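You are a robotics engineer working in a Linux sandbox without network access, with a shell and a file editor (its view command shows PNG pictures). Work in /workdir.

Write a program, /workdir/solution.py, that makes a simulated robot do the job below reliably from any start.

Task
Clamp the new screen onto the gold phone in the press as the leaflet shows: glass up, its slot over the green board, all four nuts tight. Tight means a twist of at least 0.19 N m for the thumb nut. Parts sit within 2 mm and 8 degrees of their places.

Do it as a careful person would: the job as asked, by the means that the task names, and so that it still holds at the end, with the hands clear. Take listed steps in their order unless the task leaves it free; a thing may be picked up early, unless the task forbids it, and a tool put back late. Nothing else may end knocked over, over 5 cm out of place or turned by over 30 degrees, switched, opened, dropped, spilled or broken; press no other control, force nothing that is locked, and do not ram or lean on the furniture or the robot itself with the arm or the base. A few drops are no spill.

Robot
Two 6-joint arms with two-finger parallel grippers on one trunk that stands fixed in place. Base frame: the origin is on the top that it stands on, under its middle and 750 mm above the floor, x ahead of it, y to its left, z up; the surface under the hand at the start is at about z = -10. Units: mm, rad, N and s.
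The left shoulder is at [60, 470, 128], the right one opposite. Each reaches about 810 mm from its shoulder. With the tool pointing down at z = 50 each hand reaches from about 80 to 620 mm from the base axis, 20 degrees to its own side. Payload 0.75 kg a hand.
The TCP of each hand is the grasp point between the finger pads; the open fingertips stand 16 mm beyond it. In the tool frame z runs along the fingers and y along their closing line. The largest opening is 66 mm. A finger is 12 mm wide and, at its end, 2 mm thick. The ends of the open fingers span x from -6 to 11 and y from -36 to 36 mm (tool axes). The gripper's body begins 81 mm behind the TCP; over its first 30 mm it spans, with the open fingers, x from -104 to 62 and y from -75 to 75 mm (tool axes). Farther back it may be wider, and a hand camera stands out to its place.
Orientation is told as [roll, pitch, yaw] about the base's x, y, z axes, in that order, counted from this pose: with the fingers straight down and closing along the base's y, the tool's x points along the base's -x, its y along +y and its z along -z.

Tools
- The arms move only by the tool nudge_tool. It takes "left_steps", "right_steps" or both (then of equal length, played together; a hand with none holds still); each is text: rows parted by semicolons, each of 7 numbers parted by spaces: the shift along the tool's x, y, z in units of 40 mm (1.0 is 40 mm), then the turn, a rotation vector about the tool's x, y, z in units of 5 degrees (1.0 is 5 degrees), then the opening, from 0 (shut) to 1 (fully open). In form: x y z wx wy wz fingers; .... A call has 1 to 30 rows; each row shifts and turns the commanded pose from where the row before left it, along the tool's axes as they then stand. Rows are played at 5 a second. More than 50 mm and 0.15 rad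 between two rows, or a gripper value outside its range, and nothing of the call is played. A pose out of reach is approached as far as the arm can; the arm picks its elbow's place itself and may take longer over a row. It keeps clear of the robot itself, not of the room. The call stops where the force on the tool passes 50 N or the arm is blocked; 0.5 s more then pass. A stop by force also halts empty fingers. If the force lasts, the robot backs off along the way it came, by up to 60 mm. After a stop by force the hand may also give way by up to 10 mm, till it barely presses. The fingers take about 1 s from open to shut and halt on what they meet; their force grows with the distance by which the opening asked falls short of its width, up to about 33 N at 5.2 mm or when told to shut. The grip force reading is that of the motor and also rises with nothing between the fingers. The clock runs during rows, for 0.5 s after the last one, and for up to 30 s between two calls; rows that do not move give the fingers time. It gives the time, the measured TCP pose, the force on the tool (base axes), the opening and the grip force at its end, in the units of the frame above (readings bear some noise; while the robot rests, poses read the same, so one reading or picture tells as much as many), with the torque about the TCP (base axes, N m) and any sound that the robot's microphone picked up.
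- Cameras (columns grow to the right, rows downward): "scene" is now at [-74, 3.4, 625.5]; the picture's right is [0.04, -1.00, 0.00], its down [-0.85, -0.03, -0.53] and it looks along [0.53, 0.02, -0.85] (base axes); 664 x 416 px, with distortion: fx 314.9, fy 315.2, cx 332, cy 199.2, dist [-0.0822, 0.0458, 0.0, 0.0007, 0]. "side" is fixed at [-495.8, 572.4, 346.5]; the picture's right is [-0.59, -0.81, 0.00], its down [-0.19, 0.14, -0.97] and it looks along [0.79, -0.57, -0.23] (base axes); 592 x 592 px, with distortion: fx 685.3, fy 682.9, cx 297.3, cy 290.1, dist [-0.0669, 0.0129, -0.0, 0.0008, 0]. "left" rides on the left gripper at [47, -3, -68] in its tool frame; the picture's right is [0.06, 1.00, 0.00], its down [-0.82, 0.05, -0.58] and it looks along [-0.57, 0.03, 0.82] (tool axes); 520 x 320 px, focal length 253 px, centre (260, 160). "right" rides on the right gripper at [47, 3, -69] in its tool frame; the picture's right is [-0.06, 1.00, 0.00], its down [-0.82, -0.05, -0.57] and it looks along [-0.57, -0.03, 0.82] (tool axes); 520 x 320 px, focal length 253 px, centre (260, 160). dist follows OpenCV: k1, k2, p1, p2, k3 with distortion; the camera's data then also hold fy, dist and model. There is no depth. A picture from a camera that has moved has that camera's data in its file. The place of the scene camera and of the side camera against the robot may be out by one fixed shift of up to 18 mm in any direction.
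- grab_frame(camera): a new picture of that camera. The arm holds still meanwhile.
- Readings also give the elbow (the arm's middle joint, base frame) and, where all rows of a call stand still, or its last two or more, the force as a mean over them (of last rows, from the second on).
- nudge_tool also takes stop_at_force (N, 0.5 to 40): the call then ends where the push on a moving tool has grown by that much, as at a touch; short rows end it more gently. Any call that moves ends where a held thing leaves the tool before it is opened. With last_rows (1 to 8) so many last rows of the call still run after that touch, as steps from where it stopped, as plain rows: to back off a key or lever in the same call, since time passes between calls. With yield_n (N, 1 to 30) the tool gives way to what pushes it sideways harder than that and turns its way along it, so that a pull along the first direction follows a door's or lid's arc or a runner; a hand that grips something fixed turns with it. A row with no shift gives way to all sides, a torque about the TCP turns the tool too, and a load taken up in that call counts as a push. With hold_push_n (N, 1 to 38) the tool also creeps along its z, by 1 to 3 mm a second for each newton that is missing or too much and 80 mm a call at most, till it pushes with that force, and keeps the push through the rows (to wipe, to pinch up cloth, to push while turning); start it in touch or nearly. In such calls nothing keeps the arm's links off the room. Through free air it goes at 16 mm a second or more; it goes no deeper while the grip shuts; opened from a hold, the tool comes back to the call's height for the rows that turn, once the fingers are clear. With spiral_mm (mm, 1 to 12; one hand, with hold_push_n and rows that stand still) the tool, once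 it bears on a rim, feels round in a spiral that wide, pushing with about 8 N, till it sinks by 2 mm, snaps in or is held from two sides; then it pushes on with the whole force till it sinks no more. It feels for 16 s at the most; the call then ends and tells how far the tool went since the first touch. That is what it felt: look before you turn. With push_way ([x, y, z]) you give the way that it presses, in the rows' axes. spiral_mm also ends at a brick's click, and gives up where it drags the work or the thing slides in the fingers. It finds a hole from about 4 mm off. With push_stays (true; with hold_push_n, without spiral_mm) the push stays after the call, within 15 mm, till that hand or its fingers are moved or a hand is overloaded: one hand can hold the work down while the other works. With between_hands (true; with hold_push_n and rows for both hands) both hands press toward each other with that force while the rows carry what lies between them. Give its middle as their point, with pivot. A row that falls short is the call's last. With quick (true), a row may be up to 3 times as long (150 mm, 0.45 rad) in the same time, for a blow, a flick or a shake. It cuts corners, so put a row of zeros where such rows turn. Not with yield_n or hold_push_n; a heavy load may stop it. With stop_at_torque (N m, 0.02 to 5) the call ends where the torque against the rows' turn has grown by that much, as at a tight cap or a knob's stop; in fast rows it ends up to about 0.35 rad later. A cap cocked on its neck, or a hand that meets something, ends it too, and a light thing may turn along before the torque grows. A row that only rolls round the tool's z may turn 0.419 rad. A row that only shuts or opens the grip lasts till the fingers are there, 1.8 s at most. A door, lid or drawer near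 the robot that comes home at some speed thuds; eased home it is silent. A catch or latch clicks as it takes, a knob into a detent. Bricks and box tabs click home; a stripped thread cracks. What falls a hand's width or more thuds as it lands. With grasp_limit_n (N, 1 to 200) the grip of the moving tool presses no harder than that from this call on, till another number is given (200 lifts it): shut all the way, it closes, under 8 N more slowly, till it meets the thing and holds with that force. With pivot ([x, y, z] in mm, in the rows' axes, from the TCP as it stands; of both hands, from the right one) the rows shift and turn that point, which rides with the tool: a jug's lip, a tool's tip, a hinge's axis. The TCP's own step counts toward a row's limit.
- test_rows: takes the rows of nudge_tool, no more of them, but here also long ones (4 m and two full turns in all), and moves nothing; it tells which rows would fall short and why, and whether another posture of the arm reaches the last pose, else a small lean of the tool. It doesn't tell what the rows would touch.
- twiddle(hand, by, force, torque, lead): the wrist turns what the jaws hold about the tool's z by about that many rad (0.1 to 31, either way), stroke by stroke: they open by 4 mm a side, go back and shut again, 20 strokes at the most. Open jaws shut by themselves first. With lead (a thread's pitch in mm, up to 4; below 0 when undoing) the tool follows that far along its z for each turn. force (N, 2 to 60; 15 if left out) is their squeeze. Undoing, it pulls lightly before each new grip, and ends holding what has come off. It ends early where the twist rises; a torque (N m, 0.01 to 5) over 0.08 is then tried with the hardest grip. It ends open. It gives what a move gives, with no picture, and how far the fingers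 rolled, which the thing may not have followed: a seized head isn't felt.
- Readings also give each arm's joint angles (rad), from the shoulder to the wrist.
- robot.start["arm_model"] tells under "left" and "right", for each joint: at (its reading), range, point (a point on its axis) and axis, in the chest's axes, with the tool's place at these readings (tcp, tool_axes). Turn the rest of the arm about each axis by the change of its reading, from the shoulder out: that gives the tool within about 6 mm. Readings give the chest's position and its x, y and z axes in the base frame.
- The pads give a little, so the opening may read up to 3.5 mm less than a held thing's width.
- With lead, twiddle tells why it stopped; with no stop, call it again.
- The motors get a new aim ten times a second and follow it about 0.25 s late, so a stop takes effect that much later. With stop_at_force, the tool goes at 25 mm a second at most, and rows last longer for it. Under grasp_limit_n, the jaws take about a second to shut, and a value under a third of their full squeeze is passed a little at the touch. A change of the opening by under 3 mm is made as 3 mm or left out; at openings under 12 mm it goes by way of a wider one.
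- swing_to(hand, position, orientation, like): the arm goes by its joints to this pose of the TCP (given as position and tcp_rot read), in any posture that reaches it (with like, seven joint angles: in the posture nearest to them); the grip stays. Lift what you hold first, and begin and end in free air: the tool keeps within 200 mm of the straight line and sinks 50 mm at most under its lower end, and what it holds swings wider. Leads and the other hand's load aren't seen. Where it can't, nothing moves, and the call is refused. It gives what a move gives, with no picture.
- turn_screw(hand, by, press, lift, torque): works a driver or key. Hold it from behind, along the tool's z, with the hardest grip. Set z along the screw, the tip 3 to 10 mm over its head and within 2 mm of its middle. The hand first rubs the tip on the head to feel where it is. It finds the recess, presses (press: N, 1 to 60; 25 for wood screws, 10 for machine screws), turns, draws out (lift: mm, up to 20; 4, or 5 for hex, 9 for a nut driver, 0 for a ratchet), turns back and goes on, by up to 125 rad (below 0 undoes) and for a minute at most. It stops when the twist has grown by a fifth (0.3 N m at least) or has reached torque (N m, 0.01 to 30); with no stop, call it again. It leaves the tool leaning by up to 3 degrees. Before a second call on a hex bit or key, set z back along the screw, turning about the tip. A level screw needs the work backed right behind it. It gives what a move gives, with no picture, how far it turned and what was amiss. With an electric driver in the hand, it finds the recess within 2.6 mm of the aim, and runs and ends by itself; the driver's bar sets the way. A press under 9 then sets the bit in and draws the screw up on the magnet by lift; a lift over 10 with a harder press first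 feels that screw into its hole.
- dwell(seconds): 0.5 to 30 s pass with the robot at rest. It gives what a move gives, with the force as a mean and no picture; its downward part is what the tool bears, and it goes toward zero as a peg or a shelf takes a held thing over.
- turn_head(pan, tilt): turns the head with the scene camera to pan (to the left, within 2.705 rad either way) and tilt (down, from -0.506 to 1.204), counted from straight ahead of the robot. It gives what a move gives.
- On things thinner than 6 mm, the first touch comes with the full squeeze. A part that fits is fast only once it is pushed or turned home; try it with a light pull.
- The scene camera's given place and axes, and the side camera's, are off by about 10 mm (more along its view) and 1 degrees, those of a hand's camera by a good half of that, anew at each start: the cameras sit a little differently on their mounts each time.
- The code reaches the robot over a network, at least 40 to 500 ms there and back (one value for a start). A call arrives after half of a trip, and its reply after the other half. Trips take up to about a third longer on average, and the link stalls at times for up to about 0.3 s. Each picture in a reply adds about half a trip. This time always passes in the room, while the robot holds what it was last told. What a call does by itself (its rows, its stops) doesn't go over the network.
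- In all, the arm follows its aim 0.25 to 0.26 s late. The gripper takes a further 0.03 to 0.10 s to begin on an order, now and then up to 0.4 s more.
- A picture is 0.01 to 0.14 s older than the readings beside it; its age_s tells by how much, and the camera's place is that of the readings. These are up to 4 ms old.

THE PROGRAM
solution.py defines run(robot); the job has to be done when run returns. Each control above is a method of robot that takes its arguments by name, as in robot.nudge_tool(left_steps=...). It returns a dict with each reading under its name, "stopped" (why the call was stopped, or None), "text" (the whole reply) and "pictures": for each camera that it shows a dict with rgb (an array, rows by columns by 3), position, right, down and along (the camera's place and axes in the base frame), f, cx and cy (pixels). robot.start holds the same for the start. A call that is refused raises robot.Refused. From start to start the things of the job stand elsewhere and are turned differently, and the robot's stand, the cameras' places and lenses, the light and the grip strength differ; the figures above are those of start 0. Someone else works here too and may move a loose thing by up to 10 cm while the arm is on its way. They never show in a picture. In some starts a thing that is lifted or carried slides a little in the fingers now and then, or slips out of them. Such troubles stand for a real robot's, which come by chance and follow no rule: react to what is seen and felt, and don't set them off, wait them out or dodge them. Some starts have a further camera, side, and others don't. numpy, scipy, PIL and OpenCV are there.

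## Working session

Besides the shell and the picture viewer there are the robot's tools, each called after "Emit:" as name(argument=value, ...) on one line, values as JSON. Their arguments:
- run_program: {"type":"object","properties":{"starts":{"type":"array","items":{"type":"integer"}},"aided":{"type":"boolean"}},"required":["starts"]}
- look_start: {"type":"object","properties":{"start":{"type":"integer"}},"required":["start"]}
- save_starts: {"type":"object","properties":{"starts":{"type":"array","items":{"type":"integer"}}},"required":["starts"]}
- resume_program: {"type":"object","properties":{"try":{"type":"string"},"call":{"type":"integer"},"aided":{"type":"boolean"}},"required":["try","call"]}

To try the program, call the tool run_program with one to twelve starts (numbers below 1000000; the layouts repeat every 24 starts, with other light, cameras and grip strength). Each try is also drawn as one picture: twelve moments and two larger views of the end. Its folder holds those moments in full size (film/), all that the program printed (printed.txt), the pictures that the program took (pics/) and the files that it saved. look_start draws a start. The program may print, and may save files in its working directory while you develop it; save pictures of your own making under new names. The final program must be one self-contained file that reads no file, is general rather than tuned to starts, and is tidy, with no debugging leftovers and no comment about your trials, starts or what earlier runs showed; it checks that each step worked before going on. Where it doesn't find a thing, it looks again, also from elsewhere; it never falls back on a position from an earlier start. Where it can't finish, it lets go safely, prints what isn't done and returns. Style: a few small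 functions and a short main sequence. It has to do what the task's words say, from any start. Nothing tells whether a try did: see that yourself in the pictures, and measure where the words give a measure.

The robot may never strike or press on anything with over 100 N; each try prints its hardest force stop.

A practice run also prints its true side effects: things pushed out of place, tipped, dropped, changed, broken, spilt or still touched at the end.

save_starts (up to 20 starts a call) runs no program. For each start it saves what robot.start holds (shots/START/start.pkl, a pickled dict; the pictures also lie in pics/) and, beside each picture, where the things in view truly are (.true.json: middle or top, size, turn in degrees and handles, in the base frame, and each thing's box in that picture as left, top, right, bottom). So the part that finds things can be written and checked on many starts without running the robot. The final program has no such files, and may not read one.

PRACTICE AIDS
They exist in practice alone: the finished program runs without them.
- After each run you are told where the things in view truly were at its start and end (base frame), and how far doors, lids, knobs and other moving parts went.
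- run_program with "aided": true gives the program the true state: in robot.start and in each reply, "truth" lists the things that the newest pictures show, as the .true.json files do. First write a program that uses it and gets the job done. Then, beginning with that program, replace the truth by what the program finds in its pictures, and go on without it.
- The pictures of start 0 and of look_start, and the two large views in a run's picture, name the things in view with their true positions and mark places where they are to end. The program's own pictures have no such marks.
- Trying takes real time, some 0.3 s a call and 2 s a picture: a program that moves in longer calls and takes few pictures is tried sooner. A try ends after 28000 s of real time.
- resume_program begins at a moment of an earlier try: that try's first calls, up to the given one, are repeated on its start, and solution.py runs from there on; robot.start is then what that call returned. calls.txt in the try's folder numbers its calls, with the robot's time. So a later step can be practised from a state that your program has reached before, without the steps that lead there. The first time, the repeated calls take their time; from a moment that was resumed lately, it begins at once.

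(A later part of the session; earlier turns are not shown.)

```bash
cd /workdir; cat src/a_core.py
```

```text
"""Clamp a new screen onto a phone in a screw press, in the order of the press's leaflet.

Lengths are in mm and angles in rad. Poses are 4 x 4 matrices. A part's frame lies at the middle of
its underside. A hand's frame lies between the fingertips, with z toward the wrist and x away from
the hand's camera. The kit's measures are nominal; their common scale is measured at each start.
"""
from collections import namedtuple
from contextlib import suppress
from copy import copy
from itertools import islice, product

import cv2
import numpy as np
from numpy import pi
from numpy.linalg import inv, norm
from scipy.linalg import block_diag
from scipy.optimize import least_squares
from scipy.spatial.transform import Rotation


class Trouble(Exception):
    """A step did not work out."""


# ---------------------------------------------------------------- poses

def pose(place=(0, 0, 0), turn=(0, 0, 0)):
    frame = np.eye(4)
    frame[:3, :3] = cv2.Rodrigues(np.array(turn, float))[0]
    frame[:3, 3] = place
    return frame


def level(place, yaw=0.0):
    return pose(place, (0, 0, yaw))


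def from_axes(place, axes):
    return pose(place, Rotation.from_matrix(np.transpose(axes)).as_rotvec())


def twist(frame):
    return np.r_[frame[:3, 3], Rotation.from_matrix(frame[:3, :3]).as_rotvec()]


def apply(frame, points):
    return np.asarray(points) @ frame[:3, :3].T + frame[:3, 3]


def raised(frame, height):
    return pose((0, 0, height)) @ frame


def at_height(frame, height):
    return raised(frame, height - frame[2, 3])


def sized(frame, scale):
    return pose(frame[:3, 3] * (scale - 1)) @ frame


def bearing(vector):
    return np.arctan2(vector[1], vector[0])


def wrapped(angle):
    return (angle + pi) % (2 * pi) - pi


def apart(a, b):
    return norm(a[:2, 3] - b[:2, 3])


def spread(*deviations):
    return np.diag(np.square(deviations))


# ---------------------------------------------------------------- shapes

# Colours weigh a picture's red, green, blue and shine.
DARK = np.array([-1, -1, -1, 0]) / 3
GOLD = np.array([0.5, 0.3, -0.8, 0])
BLUE = np.array([-0.5, -0.2, 0.7, 0])
RED = np.array([0.8, -0.7, -0.1, 0])
GREEN = np.array([-0.6, 0.8, -0.2, 0])
YELLOW = np.array([0.26, 0.66, -0.68, 0])
SHINE = np.array([0, 0, 0, 0.7])

DECK = 14
HOLES = [(68.5, 0), (50, 36), (50, -36), (-50, 36), (-50, -36), (-68.5, 0)]
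STUDS = [(31, 48), (-31, -48), (31, -48), (-31, 48)]
STUD_TOP = 72
SLABS = {"phone": (124, 59, 8), "screen": (123.5, 58.5, 2.4), "pad": (123, 58, 6),
         "plate": (123, 58, 10), "bar": (122, 18, 10), "tray": (120, 74, 14), "cradle": (102, 47, 11),
         "press": (180, 124, DECK)}
ROUNDS = {"peg": [(9, 5.8), (30, 5.8), (36, 3.6)], "washer": [(0, 9.55), (6, 9.55)],
          "nut": [(3.8, 13.3), (12.8, 13.3), (14, 11.5)]}
STACK = {"phone": 2, "screen": 10, "pad": 12.4, "plate": 18.4}
PIN = 2.8
TOPPLED = pose((-20, 0, 6), (0, pi / 2, 0))
SLOPE = pose(turn=(0, -pi / 3, 0))


def block(xs, ys, zs):
    return np.stack(np.meshgrid(xs, ys, zs), -1).reshape(-1, 3)


def ring(x, y, z, radius, count=24):
    turn = np.arange(count) * 2 * pi / count
    return np.c_[x + radius * np.cos(turn), y + radius * np.sin(turn), np.full(count, z)]


def oblong(length, width, z, radius=0.01, x=0.0):
    turn = (np.arange(4)[:, None] + np.linspace(0, 1, 5)).ravel() * pi / 2
    signs = np.repeat([(1, 1), (-1, 1), (-1, -1), (1, -1)], 5, axis=0)
    corners = signs * (length / 2 - radius, width / 2 - radius) + (x, 0)
    return np.c_[corners + radius * np.c_[np.cos(turn), np.sin(turn)], np.full(20, z)]


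def edges(line, colour, count, closed=True):
    """Rows of point, tangent and the colour that the line's left side has more of."""
    line = np.vstack([line, line[:1]]) if closed else np.array(line, float)
    steps = np.diff(line, axis=0)
    ends = np.cumsum(norm(steps, axis=1))
    along = (np.arange(count) + 0.5) / count * ends[-1]
    index = np.searchsorted(ends, along)
    tangents = steps[index] / norm(steps[index], axis=1, keepdims=True)
    points = line[index + 1] - tangents * (ends[index] - along)[:, None]
    return np.c_[points, tangents, np.tile(colour, (count, 1))]


def silhouette(points, eye):
    """The points that bound a convex body, anticlockwise as the eye sees them."""
    back = (eye - points.mean(0)) / norm(eye - points.mean(0))
    across = np.cross((0.1, 1, 0.2), back)
    rays = (points - eye) / ((eye - points) @ back)[:, None]
    plane = np.c_[rays @ across, rays @ np.cross(back, across)]
    return points[cv2.convexHull(np.float32(plane * 1000), returnPoints=False).ravel()]


def hidden(spots, points, eye):
    """Which of these spots the eye sees within the bounds of a convex body, or close beside them."""
    rays = silhouette(points, eye) - eye
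    outward = np.cross(rays, np.roll(rays, -1, axis=0))
    return ((spots - eye) @ outward.T < 2 * norm(outward, axis=1)).all(1)


def body(kind):
    if kind == "toppled peg":
        return apply(TOPPLED, np.vstack([body("peg"), ring(0, 0, 0, PIN)]))
    if kind == "leaflet":
        return apply(SLOPE, block((5, 220), (-216, 216), 0))
    if kind in ROUNDS:
        return np.vstack([ring(0, 0, z, radius) for z, radius in ROUNDS[kind]])
    length, width, height = SLABS[kind]
    return np.vstack([oblong(length, width, z, 8 if 50 < width < 60 else 1) for z in (0, height)])


def tilted(shape, lean):
    """A shape that is put at this pose within its own frame."""
    def leaning(eye):
        rows = shape(apply(inv(lean), eye))
        return np.c_[apply(lean, rows[:, :3]), rows[:, 3:6] @ lean[:3, :3].T, rows[:, 6:]]
    return leaning


def press_edges(eye):
    rim = edges(oblong(180, 124, DECK), BLUE, 120)
    rim[np.cross(eye - rim[:, :3], rim[:, 3:6])[:, 2] > 0, 6:] -= 0.7 * DARK
    found = [rim, edges(oblong(116, 52, DECK + 2), DARK, 60)]
    found += [edges(ring(x, y, DECK, 2.95), DARK, 10) for x, y in HOLES]
    for x, y in STUDS:
        side = np.cross((0, 0, 1), eye - (x, y, 0))
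        side *= 4.05 / norm(side)
        low, high = np.array([x, y, DECK + 35]), np.array([x, y, DECK + 47])
        found += [edges([low + side, high + side], -DARK, 5, False),
                  edges([high - side, low - side], -DARK, 5, False)]
    return found


def peg_edges(eye, colour):
    pin = edges(silhouette(np.vstack([ring(0, 0, z, PIN) for z in (0.5, 9)]), eye), colour, 20)
    points = pin[:, :3]
    crossing = points + (eye - points) * (9 - points[:, 2:]) / np.maximum(eye[2] - points[:, 2:], 1e-6)
    return [edges(silhouette(body("peg"), eye), colour, 48),
            pin[(points[:, 2] < 8) & (norm(crossing[:, :2], axis=1) > 6.5)]]


def outline(kind, eye):
    """The edges of a thing that an eye in its frame sees."""
    if kind == "press":
        return np.vstack(press_edges(eye))
    if kind == "peg":
        return np.vstack(peg_edges(eye, GOLD))
    if kind == "toppled peg":
        return tilted(lambda inner: np.vstack(peg_edges(inner, SHINE)), TOPPLED)(eye)
    if kind == "leaflet":
        line = apply(SLOPE, [(150, 216, 0), (0, 216, 0), (0, -216, 0), (150, -216, 0)])
        return edges(line, BLUE - DARK, 70, False)
    if kind == "corner":
        return edges([(-450, 0, 0), (0, 0, 0), (0, 300, 0)], GOLD, 80, False)
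    top = body(kind)[:, 2].max()
    face = body(kind)[body(kind)[:, 2] == top]
    if kind == "washer":
        shaded = norm(eye) < 180  # under the hand, its face is no brighter than its side
        rim = (silhouette(body(kind), eye), YELLOW) if shaded else (ring(0, 0, top, 9.9), GOLD - DARK)
        found = [edges(*rim, 48), edges(ring(0, 0, top, 4.3), DARK, 16)]
    elif kind == "nut":
        found = [edges(silhouette(body(kind), eye), DARK + BLUE, 48), edges(ring(0, 0, top, 4.25), DARK, 12)]
    elif kind == "phone":
        found = [edges(oblong(118, 54, top, 6), 0.6 * DARK + BLUE, 60),
                 edges(oblong(67.5, 40.2, top, 1, -11.6), DARK, 32),
                 edges(oblong(22.7, 43.5, top, x=43.2), GREEN, 32)]
    elif kind == "screen":
        found = [edges(face, BLUE - DARK, 60), edges(oblong(92, 51.5, top), DARK, 60),
                 edges(oblong(2.6, 19, top, 1.2, 53.8), DARK, 14)]
    elif kind == "bar":
        found = [edges(silhouette(body(kind), eye), RED, 70)]
        found += [edges(ring(x, 0, top, 4.1), DARK, 12) for x in (-48, 48)]
    elif kind == "tray":
        found = [edges(face, -DARK, 50)]
        found += [edges(ring(x, y, top, 3.5), DARK, 6) for x in (-42, 0, 42) for y in (-21, 21)]
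    elif kind == "pad":
        found = [edges(silhouette(body(kind), eye), BLUE, 90)]
    else:
        found = [edges(face, BLUE - 0.4 * DARK, 90)]
    return np.vstack(found)


def finger_corners(width, side, up):
    """A finger's section, up from its tip: near outer, near inner, far inner and far outer corner."""
    near, far = -8.25 - 0.2 * up, 1.7 + 0.362 * up
    inner, outer = side * (width / 2 + 0.1 * up), side * (width / 2 + 1.65 + 0.436 * up)
    return np.array([(near, outer, up), (near, inner, up), (far, inner, up), (far, outer, up)])


def finger_edges(width):
    found = []
    for side in (1, -1):
        tip, root = finger_corners(width, side, 0), finger_corners(width, side, 36)
        for line, count in (([root[0], tip[0]], 24), (tip[1:3], 10), ([tip[2], root[2]], 24)):
            found.append(edges(line[::side], DARK, count, False))
    return np.vstack(found)


# ---------------------------------------------------------------- pictures

EDGE_BIAS = 0.25


class View:
    """A picture with the pose of its camera. Its shine is what is golder or brighter than the ground around."""

    def __init__(self, picture, camera, fingers=()):
        rgb = cv2.GaussianBlur(np.float32(picture["rgb"]), (0, 0), 0.7)
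        self.camera = camera
        self.focal = np.array([picture["f"], picture.get("fy", picture["f"])])
        self.centre = np.array([picture["cx"], picture["cy"]]) - 0.5
        self.lens = picture.get("dist", (0, 0))
        self.free = np.pad(np.ones_like(rgb[4:, 4:, 0]), 2)
        self.free = self.without(fingers).free
        ground = np.uint8(np.where(self.free[..., None], rgb, np.median(rgb[self.free > 0], axis=0)))
        ground = cv2.medianBlur(ground, min(int(50 * self.focal[0] / abs(self.eye[2])), 150) | 1)
        excess = np.log((rgb + 12) / (ground + 12.0))
        shine = np.tanh(2.5 * np.maximum(excess @ np.c_[GOLD, -DARK][:3], 0).sum(-1))
        shine = cv2.morphologyEx(shine, cv2.MORPH_CLOSE, np.ones((3, 3)))
        self.image = np.float32(np.dstack([rgb + 12, 100 * np.exp(shine)]))
        self.log = np.log(self.image)

    @property
    def eye(self):
        return self.camera[:3, 3]

    def pixels(self, points):
        local = apply(inv(self.camera), points)
        flat = local[..., :2] / np.maximum(local[..., 2:], 1)
        square = np.minimum((flat ** 2).sum(-1, keepdims=True), 2)
        return flat * (1 + self.lens[0] * square + self.lens[1] * square ** 2) * self.focal + self.centre

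    @staticmethod
    def read(image, pixels):
        """The image's values at these pixels; zero outside it."""
        spots = np.float32(pixels).reshape(-1, 2)
        padded = np.resize(spots, (len(spots) // 512 + 1, 512, 2))
        values = cv2.remap(image, padded, None, cv2.INTER_LINEAR).reshape(-1, *image.shape[2:])
        return values[:len(spots)].reshape(pixels.shape[:-1] + image.shape[2:])

    def without(self, bodies):
        """This view, with what lies behind these convex bodies left out of all fits."""
        view = copy(self)
        view.free = self.free.copy()
        for points in bodies:
            hull = cv2.convexHull(np.int32(np.clip(self.pixels(points), -9999, 9999)))
            cv2.fillConvexPoly(view.free, hull, 0)
            cv2.polylines(view.free, [hull], True, 0, 7)
        return view

    def edge_gaps(self, spots, normals, colours, reach):
        """How far along each normal an edge lies, which spots are in view and which have an edge."""
        steps = np.arange(-reach - 1, reach + 1.1, 0.5)
        strip = self.read(self.image, spots[:, None] + steps[:, None] * normals[:, None])
        slope = (strip[:, :-2] - strip[:, 2:]) / (strip.mean(1, keepdims=True) + 1)
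        strength, steps = np.einsum("nsc,nc->ns", slope, colours), steps[1:-1]
        low, mid, high = strength[:, :-2], strength[:, 1:-1], strength[:, 2:]
        peaks = mid * (mid >= low) * (mid >= high) * np.exp(-0.5 * (steps[1:-1] / reach) ** 2)
        best = np.arange(len(spots)), peaks.argmax(1)
        shift = (low - high)[best] / np.minimum((low - 2 * mid + high)[best], -1e-9) / 4
        gaps = steps[1:-1][best[1]] + np.clip(shift, -0.5, 0.5)
        seen = self.read(self.free, spots) > 0.99
        return gaps, seen, seen & (peaks[best] > 0.02)

    def fit(self, shape, guess, doubt, slop, about=None):
        """The pose near the guess at which a shape's edges meet the picture's.

        doubt is the guess's covariance as a twist in its own frame, or in the frame `about`; slop is
        how far its edges may lie from their places. Also gives the share of the edges in view that
        are met, and the doubt that is left.
        """
        about = guess if about is None else about
        inside, prior, state = inv(about) @ guess, block_diag(inv(doubt), EDGE_BIAS ** -2), np.zeros(7)
        widest = max(slop * self.focal[0] / norm(self.eye - guess[:3, 3]), 2.5)

        def placed(x):
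            return about @ pose(x[:3], x[3:6]) @ inside

        for reach in [*np.geomspace(widest, 2, 2 + int(2.5 * np.log(widest / 2))), 2]:
            rows = shape(apply(inv(placed(state)), self.eye))
            spots = self.pixels(apply(placed(state), rows[:, :3]))
            along = self.pixels(apply(placed(state), rows[:, :3] + 0.1 * rows[:, 3:6])) - spots
            normals = along[:, ::-1] * (-1, 1) / (norm(along, axis=1, keepdims=True) + 1e-9)
            gaps, seen, found = self.edge_gaps(spots + state[6] * normals, normals, rows[:, 6:], reach)
            moved = [self.pixels(apply(placed(state + step), rows[:, :3])) for step in np.eye(7)[:6] * 1e-4]
            slopes = np.c_[((moved - spots) * normals).sum(-1).T * 1e4, np.ones(len(rows))]
            step = np.zeros(7)
            for _ in range(8):
                weights = found / (1 + ((gaps - slopes @ step) * 4 / reach) ** 2)
                weights *= 4 * min(1, 30 / (weights.sum() + 1))
                left = inv(slopes.T * weights @ slopes + prior)
                step = left @ (slopes.T * weights @ gaps - prior @ state)
            state += step
        met = found & (abs(gaps - slopes @ step) < 0.9)
        return placed(state), met.sum() / max(seen.sum(), 10, 0.1 * len(rows)), left[:6, :6]

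    def match(self, shape, eye, places, yaws, gap):
        """Scores a shape, seen from this eye, at many level poses by the contrast across its edges."""
        rows = shape(eye)
        inward = np.cross(eye - rows[:, :3], rows[:, 3:6])
        inward *= gap / norm(inward, axis=1, keepdims=True)
        pairs = np.array([rows[:, :3] + inward, rows[:, :3] - inward])
        scores, chosen = np.zeros(len(places)), np.arange(len(places))
        for stride in (5, 1):
            x, y, z = np.moveaxis(pairs[:, ::stride], -1, 0)
            for part in np.array_split(chosen, len(chosen) // 4000 + 1):
                cos, sin = np.cos(yaws[part, None, None]), np.sin(yaws[part, None, None])
                turned = np.stack([cos * x - sin * y, sin * x + cos * y, z + 0 * cos], -1)
                spots = self.pixels(turned + places[part, None, None])
                values, seen = self.read(self.log, spots), self.read(self.free, spots).min(1) > 0.99
                contrast = np.tanh(((values[:, 0] - values[:, 1]) * rows[::stride, 6:]).sum(-1) / 0.2)
                scores[part] = (contrast * seen).sum(1) / np.maximum(seen.sum(1), 0.7 * x.shape[1])
            chosen = np.argsort(-scores)[:1500] if stride > 1 else chosen[np.argsort(-scores[chosen])]
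        return [(level(places[index], yaws[index]), scores[index]) for index in chosen]


# ---------------------------------------------------------------- arms

TIPS = pose((0, 0, 16), (0, pi, 0))
FULL_OPENING = 66
WRIST = (0, 0, 216)
PADS = np.array([-2.5, 0, 0])
SPAN = 599
GRIPPER = np.vstack([block((-62, -46, -31), (-21, -7, 7, 21), (68, 97)),
                     block((-32, 0, 32), np.linspace(-75, 75, 11), (97, 130)),
                     block((55, 80, 104), (-30, 0, 30), (108, 150))]
                    + [ring(0, 0, z, 48, 10) for z in (170, 220, 260)])


def finger_bodies(width):
    for side in (1, -1):
        corners = [finger_corners(width, side, up) for up in (0, 45)]
        yield np.vstack(corners + [corners[1] + (-8, 0, 5)])
        yield block((-22, 16), side * (width / 2 + np.array([8, 34])), (56, 85))


def camera_of(picture):
    return from_axes(picture["position"], [picture[axis] for axis in ("right", "down", "along")])


class Arm:
    """An arm with the errors of its joints' zeros and of its camera's mount taken out."""

    def __init__(self, robot, name):
        model, used = robot.start["arm_model"][name], [0, 1, 3, 4, 5, 6]
        chest = np.array(robot.start["chest position"])
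        self.robot, self.name, self.side = robot, name, 1 if name == "left" else -1
        self.zero, self.axes = np.array(model["at"])[used], np.array(model["axis"])[used]
        self.axes /= norm(self.axes, axis=1, keepdims=True)
        self.pivots = np.array(model["point"])[used] + chest
        self.home = from_axes(model["tcp"] + chest, model["tool_axes"]) @ TIPS
        self.limits = np.array(model["range"])[used]
        self.offsets, self.lead, self.opening = np.zeros(6), np.zeros(6), FULL_OPENING
        self.note(robot.start)
        self.mount = inv(self.hand) @ camera_of(robot.start["pictures"][name])
        self.told_mount, self.snaps = self.mount, 1

    def forward(self, joints):
        """The hand's pose at these joint angles, and its Jacobian."""
        frame, axes, pivots = np.eye(4), [], []
        for axis, pivot, angle in zip(self.axes, self.pivots, joints - self.zero):
            axes.append(frame[:3, :3] @ axis)
            pivots.append(apply(frame, pivot))
            frame = frame @ pose(pivot, axis * angle) @ pose(-pivot)
        frame = frame @ self.home
        return frame, np.c_[np.cross(axes, frame[:3, 3] - pivots), axes].T

    def solve(self, target, joints):
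        for _ in range(60):
            frame, jacobian = self.forward(joints)
            step = np.linalg.solve(jacobian, np.r_[(target - frame)[:3, 3], twist(target @ inv(frame))[3:]])
            joints = joints + step / max(1, abs(step).max() / 0.3)
            if abs(step).max() < 1e-5:
                return joints
        raise Trouble("a pose is out of the %s arm's reach" % self.name)

    def note(self, reply):
        place, angles = reply[self.name + "_position"], reply[self.name + "_tcp_rot"]
        tool = pose(place, Rotation.from_euler("xyz", angles).as_rotvec()) @ pose(turn=(0, pi, 0))
        self.joints = self.solve(tool @ TIPS, np.delete(reply[self.name + "_joint angles"], 2))
        self.width, self.stopped, self.verdicts = reply[self.name + "_width"], reply.get("stopped"), {}
        self.support, self.held_off = reply[self.name + "_wrist_force"][2], "robot's body" in reply.get("text", "")
        *self.tipping, self.torque = reply[self.name + "_wrist_torque"]

    @property
    def hand(self):
        return self.forward(self.joints + self.offsets)[0]

    @property
    def roll(self):
        return self.side * self.joints[5]

    def outward(self, frame):
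        """The way from the shoulder to the wrist with the hand at this pose."""
        return apply(frame, WRIST) - self.pivots[1]

    def within_reach(self, frame):
        """This pose, drawn in as far as the arm needs, or pushed out till the elbow is clear of the wall."""
        way, radii = self.outward(frame), np.arange(160, 400, 5)
        heading = way[:2] / norm(way[:2])
        lean = np.arctan2(way[2], radii) + np.arccos(np.minimum(np.hypot(way[2], radii) / SPAN, 1)) + 0.28
        nearest = radii[np.argmax(50 * abs(heading[0]) - 320 * np.cos(lean) * heading[1] < 125)]
        radius = np.clip(norm(way[:2]), nearest, np.sqrt(max(SPAN ** 2 - way[2] ** 2, 0)))
        return pose((*heading * radius - way[:2], 0)) @ frame

    def posture(self, frame):
        """The motor angles that put the hand at this pose."""
        joints = self.solve(frame, np.array([bearing(self.outward(frame)), 0.4, 1.4, 0, 1.4, 0]))
        if wrapped(joints[4]) < 0:
            joints = self.solve(frame, joints * (1, 1, 1, 1, -1, 1) + (0, 0, 0, pi, 0, pi))
        return wrapped(joints - self.offsets)

    def reaches(self, frame):
        """Whether the arm can hold this pose clear of its joints' limits and of a straight wrist."""
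        if apart(self.within_reach(frame), frame) > 2:
            return False
        try:
            joints = self.posture(frame)
        except Trouble:
            return False
        inside = (self.limits[:, 0] + 0.07 < joints) & (joints < self.limits[:, 1] - 0.07)
        return inside.all() and joints[2] > 0.3 and abs(joints[3]) < 1.7 and joints[4] > 0.4

    def allowed(self, over, frame, margin):
        """Whether the robot lets the arm come down to a pose near its body, and stray this far from it."""
        key = (margin, *np.round(twist(frame) / np.repeat([1, 0.02], 3)))
        if key not in self.verdicts:
            self.verdicts[key] = False
            strays = [self.within_reach(pose(place) @ frame) for place in ring(0, 0, -2 - margin / 2, margin, 4)]
            with suppress(Trouble):
                path = [*np.linspace(self.joints + self.lead, self.posture(over), 6), *map(self.posture, strays)]
                reply = self.robot.test_rows(**self.steps((*self.row(a, b), 1) for a, b in zip(path, path[1:])))
                short_rows, _, reason = reply["text"].partition("(")
                self.verdicts[key] = "robot's body" not in reason or set(short_rows).isdisjoint("56789")
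        return self.verdicts[key]

    def sight_line(self, frame):
        """Points on the way from the camera to the fingertips, with the hand at this pose."""
        return apply(frame, np.linspace(self.mount[:3, 3], PADS - (0, 0, 8), 25)[:18])

    def viewpoint(self, point, height, back, swing=0.0):
        """A pose that shows a point between the fingers, from about this far above and back from it."""
        place = apply(level(point, bearing(point - self.pivots[1]) + swing), (-back, 0, height))
        for _ in range(4):
            way = point - place
            pitch = 0.4 - np.arctan2(norm(way[:2]), height)
            frame = self.within_reach(level(place, bearing(way)) @ pose(turn=(0, pitch, 0)))
            place = frame[:3, 3]
        return frame

    def slack(self):
        """How far each joint's command has to lead it before friction lets it move."""
        stretch = (norm(self.outward(self.hand)[:2]) / 575) ** 2
        return np.array([3.5, 6 + 9 * stretch, 5 + 4 * stretch, 1.5, 1.5, 4]) / 1000

    def route(self, joints, target, pace):
        """Motor angles along a straight line, bent round the shoulder; the wrist rolls within its range."""
        start, goal = self.forward(joints + self.offsets)[0], self.posture(target)
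        roll = goal[5] - joints[5]
        end = self.forward(np.r_[goal[:5], joints[5]] + self.offsets)[0]
        shift, turn = (end - start)[:3, 3], twist(inv(start) @ end)[3:]
        count = int(np.ceil(1.25 * max(norm(shift) / pace, (norm(turn) + abs(roll)) / 0.125) + 1e-9))
        path, joints = [], joints + self.offsets
        for share in np.arange(1, count + 1) / count:
            share -= np.sin(2 * pi * share) / (8 * pi)
            frame = pose(shift * share) @ start @ pose(turn=turn * share)
            safe = self.within_reach(frame)
            joints = self.solve(safe if apart(safe, frame) > 10 else frame, joints)
            path.append(joints - self.offsets + np.eye(6)[5] * roll * share)
        return path

    def row(self, start, end):
        """The step between two sets of motor angles, in nudge_tool's units."""
        tools = [self.forward(joints)[0] @ inv(TIPS) for joints in (start, end)]
        return twist(inv(tools[0]) @ tools[1]) / np.repeat([40, np.radians(5)], 3)

    def steps(self, rows):
        return {self.name + "_steps": "; ".join(" ".join("%.5f" % value for value in row) for row in rows)}

    def send(self, rows, aim, options):
        self.note(self.robot.nudge_tool(**self.steps(rows), **options))
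        self.lead = np.zeros(6) if self.stopped else aim - self.joints

    def play(self, aims, **options):
        """Leads the joints' commands through these angles, from the present command on."""
        path = [self.joints + self.lead]
        for aim in aims:
            shift, turn = norm(self.row(path[-1], aim).reshape(2, 3), axis=1)
            path += list(np.linspace(path[-1], aim, 2 + int(max(shift / 1.2, turn / 1.65)))[1:])
        for start in range(0, len(path) - 1, 30):
            part = path[start:start + 31]
            rows = [(*self.row(a, b), self.opening / FULL_OPENING) for a, b in zip(part, part[1:])]
            self.send(rows, part[-1], options)
            if self.stopped:
                break

    def push(self, *targets, pace=35, **options):
        """Moves along straight lines, on which the hand may meet something."""
        slack, path, lead, aims = self.slack(), [self.joints], self.lead, []
        for target in targets:
            path += self.route(path[-1], target, pace)
            path += path[-1:] * 2
        for start, end in zip(path, path[1:]):
            lead = np.clip(lead + 8 * (end - start), -slack, slack)
            aims += [end + lead] if aims else [start + lead, end + lead]
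        self.play(aims + aims[-1:], **options)
        return lead

    def move(self, *targets, pace=35):
        """Moves through free air, where nothing but friction keeps the joints from their commands."""
        self.lead = self.push(*targets, pace=pace)
        if self.stopped:
            raise Trouble("the %s arm was stopped: %s" % (self.name, self.stopped))

    def travel(self, target, height):
        """Goes to a pose, crossing the table no lower than this height."""
        low = [frame for frame in (self.hand, target) if frame[2, 3] < height - 5]
        self.move(*(self.within_reach(at_height(frame, height)) for frame in low), target)

    def trim(self, point, shift):
        """Shifts a point of the hand's frame sideways, by the wrist alone."""
        frame, jacobian = self.forward(self.joints + self.offsets)
        lever = frame[:3, :3] @ point
        slopes = (jacobian[:3] + np.cross(jacobian[3:].T, lever).T)[:2, 3:5]
        lead = self.lead
        self.play([self.joints + lead + np.r_[0, 0, 0, np.linalg.solve(slopes, shift), 0]] * 3)
        self.lead = lead
        self.snap()

    def swivel(self, point, angle):
        """Turns the hand clockwise about a point of its frame."""
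        aim = self.joints + self.lead
        self.play([self.solve(self.forward(aim)[0] @ level(point, -angle) @ pose(-point), aim)])

    def ease(self):
        """Takes the push out of the joints' commands."""
        self.play([self.joints])

    def bear(self, force, **options):
        """Pushes down; a little backward too, or else slanting fingers would slide ahead."""
        way = inv(self.hand @ inv(TIPS))[:3, :3] @ (*self.hand[:2, 2] / 2, -1)
        self.play([self.joints + self.lead] * 8, hold_push_n=force, push_way=(way / norm(way)).tolist(), **options)

    def grip(self, opening, **options):
        self.opening = min(opening, FULL_OPENING)
        self.play([self.joints + self.lead] * 2, **options)

    def turn(self, angle):
        """Rolls the wrist clockwise."""
        count = int(abs(angle) / 0.415) + 1
        row = (0, 0, 0, 0, 0, np.degrees(angle / count) / 5, self.opening / FULL_OPENING)
        self.send([row] * count, self.joints + self.lead - np.eye(6)[5] * self.side * angle, {})

    def snap(self):
        """A picture from the hand; its camera's place also gives the finest reading of the joints."""
        picture = self.robot.grab_frame(camera=self.name)["pictures"][self.name]
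        self.snaps += 1
        drift = twist(inv(self.forward(self.joints)[0] @ self.told_mount) @ camera_of(picture)) / self.snaps
        self.told_mount = self.told_mount @ pose(drift[:3], drift[3:])
        self.joints = self.solve(camera_of(picture) @ inv(self.told_mount), self.joints)
        return picture

    def look(self):
        picture = self.snap()
        fingers = [apply(self.hand, points) for points in finger_bodies(self.width)]
        return View(picture, self.hand @ self.mount, fingers)
```

```bash
cd /workdir; cat src/d_world.py src/e_plan.py
```

```text
# ---------------------------------------------------------------- the bench

SEATS = {"peg": [level((x, y, DECK - 9)) for x, y in HOLES],
         **{part: [level((0, 0, DECK + height))] for part, height in STACK.items()},
         "bar": [level((x, 0, DECK + 28.6), pi / 2) for x in (31, -31)],
         "washer": [level((x, y, DECK + 38.8)) for x, y in STUDS],
         "nut": [level((x, y, DECK + 53)) for x, y in STUDS]}
COUNTS = {"phone": 1, "screen": 1, "pad": 1, "bar": 2, "tray": 1, "plate": 1, "nut": 4, "peg": 6, "washer": 4}
LEANS = [pose((0, 0, 7 * steep), np.multiply(turn, steep))
         for steep in (1, 2) for turn in ((0.2, 0, 0), (-0.2, 0, 0), (0, 0.12, 0), (0, -0.12, 0))]
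CRADLE = np.array([[(-51, -23.5, 0), (51, 23.5, 1)], [(-40, -20, 0), (-34, 20, 11)], [(34, -20, 0), (40, 20, 11)]])
LEAST = {"peg": 0.7, "toppled peg": 0.25}
SWEEP = {"right": [(390, -430, 0), (190, -570, -0.6), (230, -450, 0), (390, -250, 0), (230, -250, 0),
                   (30, -200, -0.4), (60, -200, 1.5), (110, -50, 0), (250, -50, 0), (390, -50, 0)],
         "left": [(390, 310, 0), (230, 310, 0), (70, 300, -0.3), (60, 250, -1.5), (110, 130, 0),
                  (250, 130, 0), (390, 130, 0)]}
OUTSKIRTS = {"right": [], "left": [(250, 620, 0.5), (390, 490, 0)]}


def aslant(frame):
    return norm(frame[:2, 2]) > 0.05


class Thing:
    """A thing's pose, and the doubt about it."""

    def __init__(self, kind, scale, frame):
        self.kind, self.scale, self.frame, self.quality, self.surveyed = kind, scale, frame, 1, False
        self.part, self.shape, self.body = kind.split()[-1], scaled(kind, scale), body(kind) * scale
        self.forget()

    def forget(self):
        if self.kind in SLABS and aslant(self.frame):
            self.doubt = spread(5, 5, 6, 0.1, 0.07, 0.06)
        else:
            self.frame = level(self.frame[:3, 3], 0 if self.kind in ROUNDS else bearing(self.frame[:, 0]))
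            height, slant = {"peg": (4, 0.003), "toppled peg": (2.5, 0.08)}.get(self.kind, (1.5, 0.003))
            self.doubt = spread(4, 4, height, 0.003, slant, 0.06)

    def refit(self, view, slop):
        """Moves the pose to where a view shows the thing, if it does; gives the share of edges met."""
        doubt = self.doubt + spread(0.3, 0.3, 0.3, 0.002, 0.002, 0.003)
        frame, share, doubt = view.fit(self.shape, self.frame, doubt, slop)
        if share < 0.55:
            return 0
        self.frame, self.doubt = frame, doubt
        return share

    def rate(self, view, slop):
        """Refits the thing, and tells how well the view bears it out."""
        return self.refit(view, slop) * contrast(view, self.shape, self.frame)

    def refind(self, view):
        """Looks for the thing at its place, and then around it; tells whether it is there."""
        for slop in (4, 10):
            if self.rate(view, slop) > 0.3:
                return True
            self.forget()
        return False

    def shown(self, view):
        return (view.read(view.free, view.pixels(self.points())) > 0.99).mean()

    def points(self):
        return apply(self.frame, self.body)

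    def top(self):
        return self.points()[:, 2].max()

    def upright(self):
        """The pose of the part itself, which is the thing's own unless it has toppled."""
        return self.frame if self.kind == self.part else self.frame @ sized(TOPPLED, self.scale)

    def solid(self, margin=0):
        low, high = (self.body.min(0) - margin) * (1, 1, 0), self.body.max(0) + margin
        return solid(self.frame, low, high, high[0] if self.kind in ROUNDS else 0)

    def overlaps(self, other):
        """Whether two sightings claim the same place; a peg may well be on top of a washer."""
        if {self.part, other.part} == {"peg", "washer"}:
            return False
        middle = np.array([(*self.frame[:2, 3], other.frame[2, 3])])
        return gaps(middle, [other.solid()])[0] < (10 if self.part == other.part == "peg" else 4)


def solid(frame, low, high, rounding=0.0):
    """An obstacle: a box between two corners in a frame, its upright edges rounded."""
    half = np.subtract(high, low) / 2 - (rounding, rounding, 0)
    return inv(frame @ pose(np.add(low, high) / 2)), half, rounding


def post(frame, x, y, radius, height):
    return solid(frame, (x - radius, y - radius, 0), (x + radius, y + radius, height), radius)


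def gaps(points, solids):
    """How near a cloud of points comes to each of these obstacles."""
    frames, halves, roundings = (np.array(column) for column in zip(*solids))
    x, y, z = np.moveaxis(abs(frames[:, :3, :3] @ points.T + frames[:, :3, 3:]) - halves[..., None], 1, 0)
    return np.maximum(np.hypot(np.maximum(x, 0), np.maximum(y, 0)) - roundings[:, None], z).min(1)


class Bench:
    """The robot, and what it knows of the press and of the loose things around it."""

    def __init__(self, robot):
        self.robot, self.arms = robot, [Arm(robot, "right"), Arm(robot, "left")]
        for arm in self.arms:
            park(arm, -5)
            measure_mount(arm)
        fit = calibrate(robot, self.arms)
        self.scale, self.table, self.press = fit.scale, fit.press[2, 3], Thing("press", fit.scale, fit.press)
        self.active = self.holder = self.load = self.fall = None
        self.seen, self.fitted, self.cradle, self.doubted, self.snags, self.tight = [], [], [], [], [], []
        self.setbacks = self.play = self.rounds = 0
        self.press.shape = self.assembly
        self.leaflet, self.corner = self.find_leaflet(), self.find_corner(self.arms[0])

    def find_leaflet(self):
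        view = scene_view(self.robot)
        frame = view.fit(self.press.shape, self.press.frame,
                         spread(10, 10, 14, 0.015, 0.015, 0.015), 25, view.camera)[0]
        view.camera = self.press.frame @ inv(frame) @ view.camera
        for guess in likely_poses(view, "leaflet", self.scale, self.floor, 12, 3):
            leaflet = Thing("leaflet", self.scale, guess)
            if leaflet.refit(view, 12):
                return leaflet
        raise Trouble("the leaflet is not in view")

    def find_corner(self, arm):
        """The table's far right corner, where two walls meet."""
        arm.move(level((300, -380, self.table + 230), -0.5))
        view, shape = arm.look(), scaled("corner", 1)
        x, y, yaws = block(range(560, 900, 12), range(-950, -450, 12), np.linspace(-0.3, 0.3, 25)).T
        guess = view.match(shape, np.array([0, 0, 2000]), np.c_[x, y, self.floor(x, y)], yaws, 12)[0][0]
        return view.fit(shape, guess, spread(10, 10, 0.1, 0.001, 0.001, 0.05), 15)[0]

    def assembly(self, eye):
        """The edges that an eye in the press's frame sees of it, and of the bars and washers on it."""
        rows = scaled("press", self.scale)(eye)
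        for thing in (Thing(kind, self.scale, seat) for kind, seat in self.fitted):
            rows = rows[~hidden(rows[:, :3], thing.points(), eye)]
            if thing.kind in ("bar", "washer"):
                colour, count = (RED, 50) if thing.kind == "bar" else (YELLOW, 14)
                rows = np.vstack([rows, edges(silhouette(thing.points(), eye), colour, count)])
        return rows

    def view_of(self, arm, point, height, swing=0.0):
        """Looks at a point with an empty hand, from about this far above it."""
        self.use(arm)
        arm.opening = FULL_OPENING
        arm.travel(arm.viewpoint(point, height, 20 + 0.15 * height, swing), self.table + CLEAR - 15)
        return arm.look()

    def see_press(self, view):
        """Takes the press's pose from a view, if it shows it near where it was."""
        return self.press.refit(view, 5)

    def follow_press(self, view):
        """Takes the press's pose from a view after a hand has worked on it."""
        self.press.forget()
        self.press.refit(view, 12)

    def find_press(self):
        """Looks for the press from above, in case it has been moved; gives the view that shows it."""
        old = self.press.frame
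        arm = min((arm for arm in self.arms if not (self.load and self.load.arm is arm)),
                  key=lambda arm: norm(arm.outward(old)))
        shifts = block(range(-130, 131, 5), range(-130, 131, 5), np.linspace(-0.8, 0.8, 27))
        places, yaws = old[:3, 3] + shifts * (1, 1, 0), bearing(old[:, 0]) + shifts[:, 2]
        for swing in (0, 0.8, -0.8):
            view = self.view_of(arm, old[:3, 3], 200, swing)
            guesses = [old, *distinct(view.match(self.assembly, apply(inv(old), view.eye), places, yaws, 4), 4)]
            self.press.forget()
            frames = [view.fit(self.assembly, guess, self.press.doubt, 5)[0] for guess in guesses]
            self.press.frame = max(frames, key=lambda frame: contrast(view, self.assembly, frame))
            if self.see_press(view) > 0.6:
                return view
        self.press.frame = old
        raise Trouble("the press was not found again")

    def miss(self, view, part, seat, play=0.3):
        """The way to a seat from the part that a view shows on it, about this much higher or lower."""
        thing = Thing(part, self.scale, self.press.frame @ seat)
        thing.doubt[2, 2] = play ** 2
        if not thing.refit(view, 5):
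            return np.full(3, np.inf)
        return (self.press.frame @ seat - thing.frame)[:3, 3]

    def seated(self, view, part, seat):
        return norm(self.miss(view, part, seat, 0.3 if part == "peg" else 1.4)) < 4

    def present(self, view, part, seat):
        """Whether a seat has its peg or nut. Of one that was put there, the colour of its top is proof enough."""
        top = ring(0, 0, 34, 3.5) if part == "peg" else ring(0, 0, 13, 9)
        top = apply(self.press.frame @ seat, self.scale * top)
        taller = self.studs() + [thing.points() for thing in self.placed() if thing.kind in ("bar", "washer", "nut")]
        shown = view.read(view.without(taller * (part == "peg")).free, view.pixels(top)) > 0.99
        deck = apply(self.press.frame, self.scale * oblong(165, 105, DECK))
        gold, grey = (view.read(view.log, view.pixels(points)) @ GOLD for points in (top, deck))
        golden = np.mean(gold[shown] > np.median(grey) + 0.15) if shown.sum() > 7 else part == "peg"
        likely = golden > 0.8 if part == "peg" else golden < 0.6
        return self.seated(view, part, seat) or self.taken(part, seat) and likely and not self.missing("phone")

    def take_stock(self, part):
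        """Looks at the press anew, and counts its pegs or nuts unless a stray slab covers them."""
        view = self.find_press()
        if self.next_part() in SLABS:
            self.update(view)
            if any(map(self.astray, self.find(self.next_part()))):
                return
        seats = [seat for kind, seat in self.fitted if kind == part] + self.vacant(part)
        found = [(part, seat) for seat in seats if self.present(view, part, seat)]
        self.fitted = sorted(found + [entry for entry in self.fitted if entry[0] != part],
                             key=lambda entry: entry[1][2, 3])
        self.update(view)

    def use(self, arm):
        """Clears the table's middle of the other arm."""
        if self.active not in (None, arm):
            park(self.active, self.table)
        self.active = arm

    def placed(self):
        return [Thing(kind, self.scale, self.press.frame @ seat) for kind, seat in self.fitted]

    def taken(self, part, seat):
        return any(kind == part and apart(seat, other) < 1 for kind, other in self.fitted)

    def vacant(self, part):
        seats = (sized(seat, self.scale) for seat in SEATS[part])
        return [seat for seat in seats if not self.taken(part, seat)]

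    def missing(self, part):
        return COUNTS[part] - sum(kind == part for kind, _ in self.fitted)

    def next_part(self):
        return next(filter(self.missing, SEATS), None)

    def astray(self, thing):
        """Whether a part has to be laid out anew: a toppled peg, or a slab that may lie on top of the pegs."""
        return thing.kind != thing.part or (thing.kind in SLABS and thing.top() > self.table + 34 * self.scale)

    def loose(self, wanted=None):
        """The best sightings that agree with each other and with the number of parts in the kit."""
        chosen = []
        for part in COUNTS:
            rivals = [thing for thing in self.seen if thing.part == part]
            room = len(chosen) + self.missing(part)
            for thing in sorted(rivals, key=lambda rival: -rival.quality):
                if len(chosen) < room and not any(map(thing.overlaps, chosen)):
                    chosen.append(thing)
        return [thing for thing in chosen if wanted in (None, thing.part)]

    def studs(self):
        """The studs' upper ends, which stand taller than the pegs."""
        return [apply(self.press.frame, self.scale * np.vstack([ring(x, y, z, 4) for z in (DECK + 27, STUD_TOP)]))
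                for x, y in STUDS]

    def own_body(self):
        """The robot's mast and the feet of its arms."""
        table = level((0, 0, self.table))
        found = [post(table, 0, 0, 64, 15), post(table, 0, 0, 50, 105), post(table, 0, 0, 32, 600)]
        for y in (-470, 470):
            found += [solid(np.eye(4), (-167, y - 110, -30), (167, y + 110, 0)),
                      post(np.eye(4), 60, y, 100, 18), post(np.eye(4), 60, y, 70, 160)]
        return found

    def fixtures(self):
        size = self.scale
        walls = [solid(self.corner, (-900, -300, 0), (0, 20, 700)), solid(self.corner, (-15, 0, 0), (300, 1500, 700))]
        leaflet = solid(self.leaflet.frame @ SLOPE, (0, -222 * size, -150), (330, 222 * size, 3))
        studs = [post(self.press.frame, x * size, y * size, 4.3, STUD_TOP * size) for x, y in STUDS]
        cradle = [solid(thing.frame, *size * corners) for thing in self.cradle for corners in CRADLE]
        return [leaflet, self.press.solid(), *studs, *walls, *cradle, *self.own_body()]

    def room(self, points):
        return gaps(points, self.fixtures()).min()

    def solids(self, without=None):
        """All obstacles. A nut that only rests on its stud gets a wide berth; fingers may brush the stack."""
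        placed = [thing.solid(6 * (thing.kind == "nut") - 2 * (thing.kind in STACK)) for thing in self.placed()
                  if thing.kind not in STACK or self.missing("peg")]
        return self.fixtures() + placed + self.snags + [thing.solid() for thing in self.loose() if thing is not without]

    def floor(self, x, y):
        """The height of the table, the screen's cradle, the press or its stack at these places."""
        heights = np.full(x.shape, self.table)
        for thing in [*self.cradle, self.press] + [thing for thing in self.placed() if thing.kind in STACK]:
            local = apply(inv(thing.frame), np.stack([x, y, heights], -1))
            heights[(abs(local) < thing.body.max(0))[..., :2].all(-1)] = thing.top()
        return heights

    def merit(self, view, thing):
        """How far to trust a sighting.

        The other slabs have the plate's outline, but less red in their faces. Much looks like a
        toppled peg from aside, or on other ground than wood.
        """
        quality = thing.rate(view, 5 if thing.kind in SLABS else 2)
        if thing.kind == "plate":
            face = view.read(view.log, view.pixels(apply(thing.frame, oblong(70, 25, 10))))
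            quality *= np.percentile(face[:, 0], 70) > np.median(view.log[view.free > 0, 0]) - 0.3
        if thing.kind == "toppled peg":
            warmth = view.log @ (1, 0, -1, 0)
            around = view.read(warmth, view.pixels(apply(thing.frame, oblong(50, 28, 0, 14))))
            on_wood = np.mean(around > np.percentile(warmth[view.free > 0], 75) - 0.3)
            quality -= 0.25 * (1 - on_wood) * (not thing.overlaps(self.press))
            quality -= 0.25 * apart(thing.frame, view.camera) / view.eye[2]
        return quality * (self.room(thing.points().mean(0)[None]) > 0)

    def sightings(self, view, kind):
        lift = SLABS["cradle"][2] * (kind == "screen" and not self.cradle)
        taken = [thing for thing in self.placed() if thing.kind in kind]
        guesses = likely_poses(view, kind, self.scale, lambda x, y: self.floor(x, y) + lift,
                               *((5, 3) if kind in SLABS else (2, 8)))
        if kind == "toppled peg":
            guesses += [guess @ level((1, 0, 0), pi) for guess in guesses]
        if kind in STACK and guesses and self.merit(view, Thing(kind, self.scale, guesses[0])) < 0.8:
            guesses += [guesses[0] @ lean for lean in LEANS]
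        lost = kind in SLABS and kind == self.next_part() and self.fall is not None
        if lost:
            guesses += leaning_poses(view, kind, self.scale, self.fall + (0, 0, 25))
        for guess in guesses:
            thing = Thing(kind, self.scale, guess)
            quality = self.merit(view, thing) - 0.1 * aslant(guess)
            least = 0.6 if aslant(guess) and not lost else LEAST.get(kind, 0.35)
            if quality > least and not any(map(thing.overlaps, taken)):
                doubts = sum(old.kind == kind and thing.overlaps(old) for old in self.doubted)
                thing.quality = quality - doubts * (0.3 if kind == "peg" else 0.1)
                yield thing

    def update(self, view):
        """Takes in what a view shows of the loose things, and drops those that are gone."""
        self.leaflet.forget()
        self.leaflet.refit(view, 15)
        view = view.without([self.leaflet.points(), *self.studs()])
        for kind in [part for part in COUNTS if self.missing(part)] + ["toppled peg"] * bool(self.missing("peg")):
            fresh = list(self.sightings(view, kind))
            for thing in [thing for thing in self.seen if thing.kind == kind]:
                again = max((new for new in fresh if apart(thing.frame, new.frame) < 12),
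                            key=lambda new: new.quality, default=None)
                fresh = [new for new in fresh if apart(thing.frame, new.frame) >= 12]
                plain = thing.shown(view) > 0.9 and apart(thing.frame, view.camera) < 0.7 * view.eye[2]
                if again and again.quality > thing.quality - 0.1:
                    thing.frame, thing.doubt, thing.quality = again.frame, again.doubt, again.quality
                elif plain and not again and Thing(kind, self.scale, thing.frame).rate(view, 4) < 0.3:
                    self.seen.remove(thing)
            self.seen += fresh

    def doubt(self, thing):
        """Drops a sighting that led nowhere; others at its place count for less from now on."""
        self.seen = [other for other in self.seen if other is not thing]
        self.doubted.append(thing)

    def take(self, thing):
        self.seen, self.snags, self.fall = [other for other in self.seen if not other.overlaps(thing)], [], None

    def survey(self):
        """Looks over the whole table, from those stations that are clear of the walls."""
        self.seen = []
        for arm in self.arms:
            self.use(arm)
            arm.grip(FULL_OPENING)
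            for x, y, yaw in OUTSKIRTS[arm.name] * (self.setbacks > 1 and self.next_part() == "peg") + SWEEP[arm.name]:
                station = arm.within_reach(level((x, y, self.table + 210), yaw) @ pose(turn=(0, 0.15, 0)))
                if self.room(apply(station, GRIPPER)) > 5:
                    arm.travel(station, self.table + CLEAR)
                    self.update(arm.look())
        for thing in self.loose():
            thing.surveyed = True
            if thing.kind == "screen" and not self.cradle:
                self.cradle = [Thing("cradle", self.scale, at_height(thing.frame, self.table))]

    def find(self, part):
        """The loose parts of a kind. A poor sighting counts only if the whole table offers no better one."""
        def trusted():
            return [thing for thing in self.loose(part) if thing.quality > 0.75 - 0.15 * aslant(thing.frame)
                    or thing.surveyed]

        for swing in (0, 0.9, -0.9):
            if not trusted() and self.fall is not None:
                station = self.active.viewpoint(self.fall, 200, 50, swing)
                if self.active.reaches(station) and self.room(apply(station, GRIPPER)) > 20:
                    self.update(self.view_of(self.active, self.fall, 200, swing))
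        if not trusted():
            self.survey()
        if not trusted():
            raise Trouble("no loose %s is in view" % part)
        return trusted()


# ---------------------------------------------------------------- choosing how to move a part

WIDTHS = {"peg": 11.6, "washer": 20, "nut": 26, **{kind: size[1] for kind, size in SLABS.items()}}
PITCHES = [0, -0.15, -0.3, 0.3, -0.45, 0.45, -0.6, 0.6, -0.72, 0.72]
OVER_PEGS, OVER_STUDS = 45, 82
MARGIN = 9
Move = namedtuple("Move", "cost arm thing style pick goals")


def hand_cloud(opening):
    fingers = [finger_corners(opening, side, up) for side in (1, -1) for up in range(0, 66, 8)]
    middles = [(corners[:2] + corners[:1:-1]) / 2 for corners in fingers]
    return np.vstack([GRIPPER, *fingers, *middles])


def width_of(thing, grip):
    """A thing's width between the fingers, which may hold a toppled peg by its ends."""
    return thing.scale * (ROUNDS["peg"][-1][0] if abs(grip[1, 2]) > 0.7 else WIDTHS[thing.part])


def opening_for(thing, grip=pose()):
    return min(width_of(thing, grip) + 12, FULL_OPENING)


def variants(part, frame):
    """The poses in which a part looks as it does in this one."""
    count = 24 if part in ROUNDS else 1 if part == "screen" else 2
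    return [frame @ level((0, 0, 0), 2 * pi * index / count) for index in range(count)]


def handholds(kind):
    """The places in a thing's frame at which the fingers may take it, each with its cost."""
    if kind == "toppled peg":
        return [(level((4, 0, 0)), 0)] + [(level((-2, y, -2), pi / 2), 1 + abs(y) / 2) for y in (0, 2.5, -2.5)]
    return [(level((x, 0, 0)), abs(x) / 5) for x in ((0, 18, -18, 35, -35, 49, -49) if kind in SLABS else (0,))]


def grasps(bench, thing, pitch, handhold):
    """The hand's poses at which it takes a thing with its fingers so pitched; a peg is held above the stack."""
    peg = 17 if bench.missing("phone") else 23.5 if bench.missing("screen") else 25
    heights = {"peg": peg * thing.scale, "toppled peg": 3 - 4 * abs(pitch), "phone": 1.5, "screen": -0.5,
               "pad": 2.3, "plate": 3, "bar": 3.5, "washer": -1}
    middle = thing.frame @ handhold
    lowest = middle[2, 3] - abs(middle[2, 1]) * WIDTHS[thing.part] / 2
    height = max(heights.get(thing.kind, 0) + 6 * abs(np.sin(pitch)), bench.table - lowest - 0.5 + 10 * abs(pitch))
    tilt = pose((0, 0, height), (0, pitch, 0)) @ pose((2.5 + 3 * np.tan(pitch) * (thing.kind != "peg"), 0, 0))
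    return [frame @ tilt for frame in variants("peg" if thing.kind in ROUNDS else "slab", middle)]


def ranked(bench, arm, hands, opening, solids, height):
    """Yields the cost and pose of those hand poses that are clear and in reach, the easiest first."""
    cloud, costed = hand_cloud(opening), []
    for hand in hands:
        over = raised(hand, max(bench.table + height - hand[2, 3], 10))
        span = max(norm(arm.outward(hand)), norm(arm.outward(over)))
        if span < SPAN:
            points = apply(hand, cloud)
            room = np.r_[gaps(points, solids), points[:len(GRIPPER), 2].min() - bench.table]
            roll = wrapped(bearing(np.cross(hand[:3, 1], (0, 0, 1))) - bearing(arm.outward(hand)))
            cost = 8 * np.exp(-room / 3).sum() + 0.25 * abs(roll) + max(0, span - 555) / 20
            cost += 3 * np.arccos(np.clip(hand[2, 2], -1, 1)) + 1.5 * (gaps(arm.sight_line(hand), solids).min() < 5)
            cost += 2 * np.random.random() * (bench.setbacks > 1)  # what keeps failing is tried another way
            costed += [(cost, hand, over)] * int(room.min() > 0.5)
    for margin, (cost, hand, over) in product((MARGIN, 0), sorted(costed, key=lambda entry: entry[0])):
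        near = gaps(apply(hand, cloud), bench.own_body()).min() < 50 or arm.outward(hand)[0] < 70
        if (margin or near) and arm.reaches(hand) and arm.reaches(over):
            if not near or arm.allowed(over, hand, margin):
                yield cost + 4 * (not margin), hand


def ways_to_put(bench, arm, thing, grip, goals):
    hands, solids = [goal @ inv(grip) for goal in goals], bench.solids(without=thing)
    return ranked(bench, arm, hands, opening_for(thing, grip), solids, OVER_STUDS)


def best_move(bench, things, goals):
    """The easiest way to take one of these things to one of these poses with a single grasp."""
    best = Move(np.inf, *[None] * 5)
    for (handhold, extra), pitch, arm, thing in product(handholds(things[0].kind), PITCHES, bench.arms, things):
        if 3 * abs(pitch) + extra < best.cost:
            hands, solids = grasps(bench, thing, pitch, handhold), bench.solids(without=thing)
            picks = ranked(bench, arm, hands, opening_for(thing, inv(hands[0]) @ thing.upright()), solids, OVER_PEGS)
            for cost, pick in islice(picks, 1 if thing.kind in ROUNDS else 2):
                cost += extra + 0.3 * (arm is not bench.active) + 4 * (1 - thing.quality)
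                grip = inv(pick) @ thing.upright()
                cost += 4 * max(0, -grip[0, 2]) * (thing.part == "peg")  # leaning to the camera, it hides its pin
                if cost < best.cost:
                    cost += next(ways_to_put(bench, arm, thing, grip, goals), [np.inf])[0]
                if cost < best.cost:
                    best = Move(cost, arm, thing, (pitch, handhold), pick, goals)
    return best


def free_spots(bench, kind):
    """Yields a part at empty places of the table, first those near the press and far from the mast."""
    solids = bench.solids() + [cradle.solid() for cradle in bench.cradle]
    places = sorted(block(range(130, 480, 35), range(-350, 280, 35), bench.table),
                    key=lambda place: norm(place - bench.press.frame[:3, 3]) + 3 * max(0, 235 - place[0]))
    for place, yaw in product(places, [0] if kind in ROUNDS else np.arange(8) * pi / 4):
        spot = Thing(kind, bench.scale, level(place, yaw))
        if gaps(np.vstack([spot.points(), (spot.points() + place) / 2]), solids).min() > 28:
            yield spot


def next_move(bench, things, goals):
    """A move to the goal, or else to a place on the table from which the goal is easier to reach."""
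    ready, part = [thing for thing in things if not bench.astray(thing)], things[0].part
    if not ready:
        goals = [goal for spot in islice(free_spots(bench, part), 0, 24, 3) for goal in variants(part, spot.frame)]
    things = ready or things
    best = best_move(bench, things, goals)
    relay = best.cost > 12 and best_move(bench, things, [thing.upright() for thing in things]).arm
    for spot in islice(free_spots(bench, things[0].kind), 40 if relay else 0):
        onward = best_move(bench, [spot], goals).cost
        if onward < (12 if ready else 8.5):
            move = best_move(bench, things, variants(spot.part, spot.upright()))
            if move.cost + onward + 2 < best.cost:
                return move
    if best.arm is None:
        bench.doubt(things[-1])
        bench.snags = []
        raise Trouble("no grasp takes a %s to its place" % part)
    return best
```

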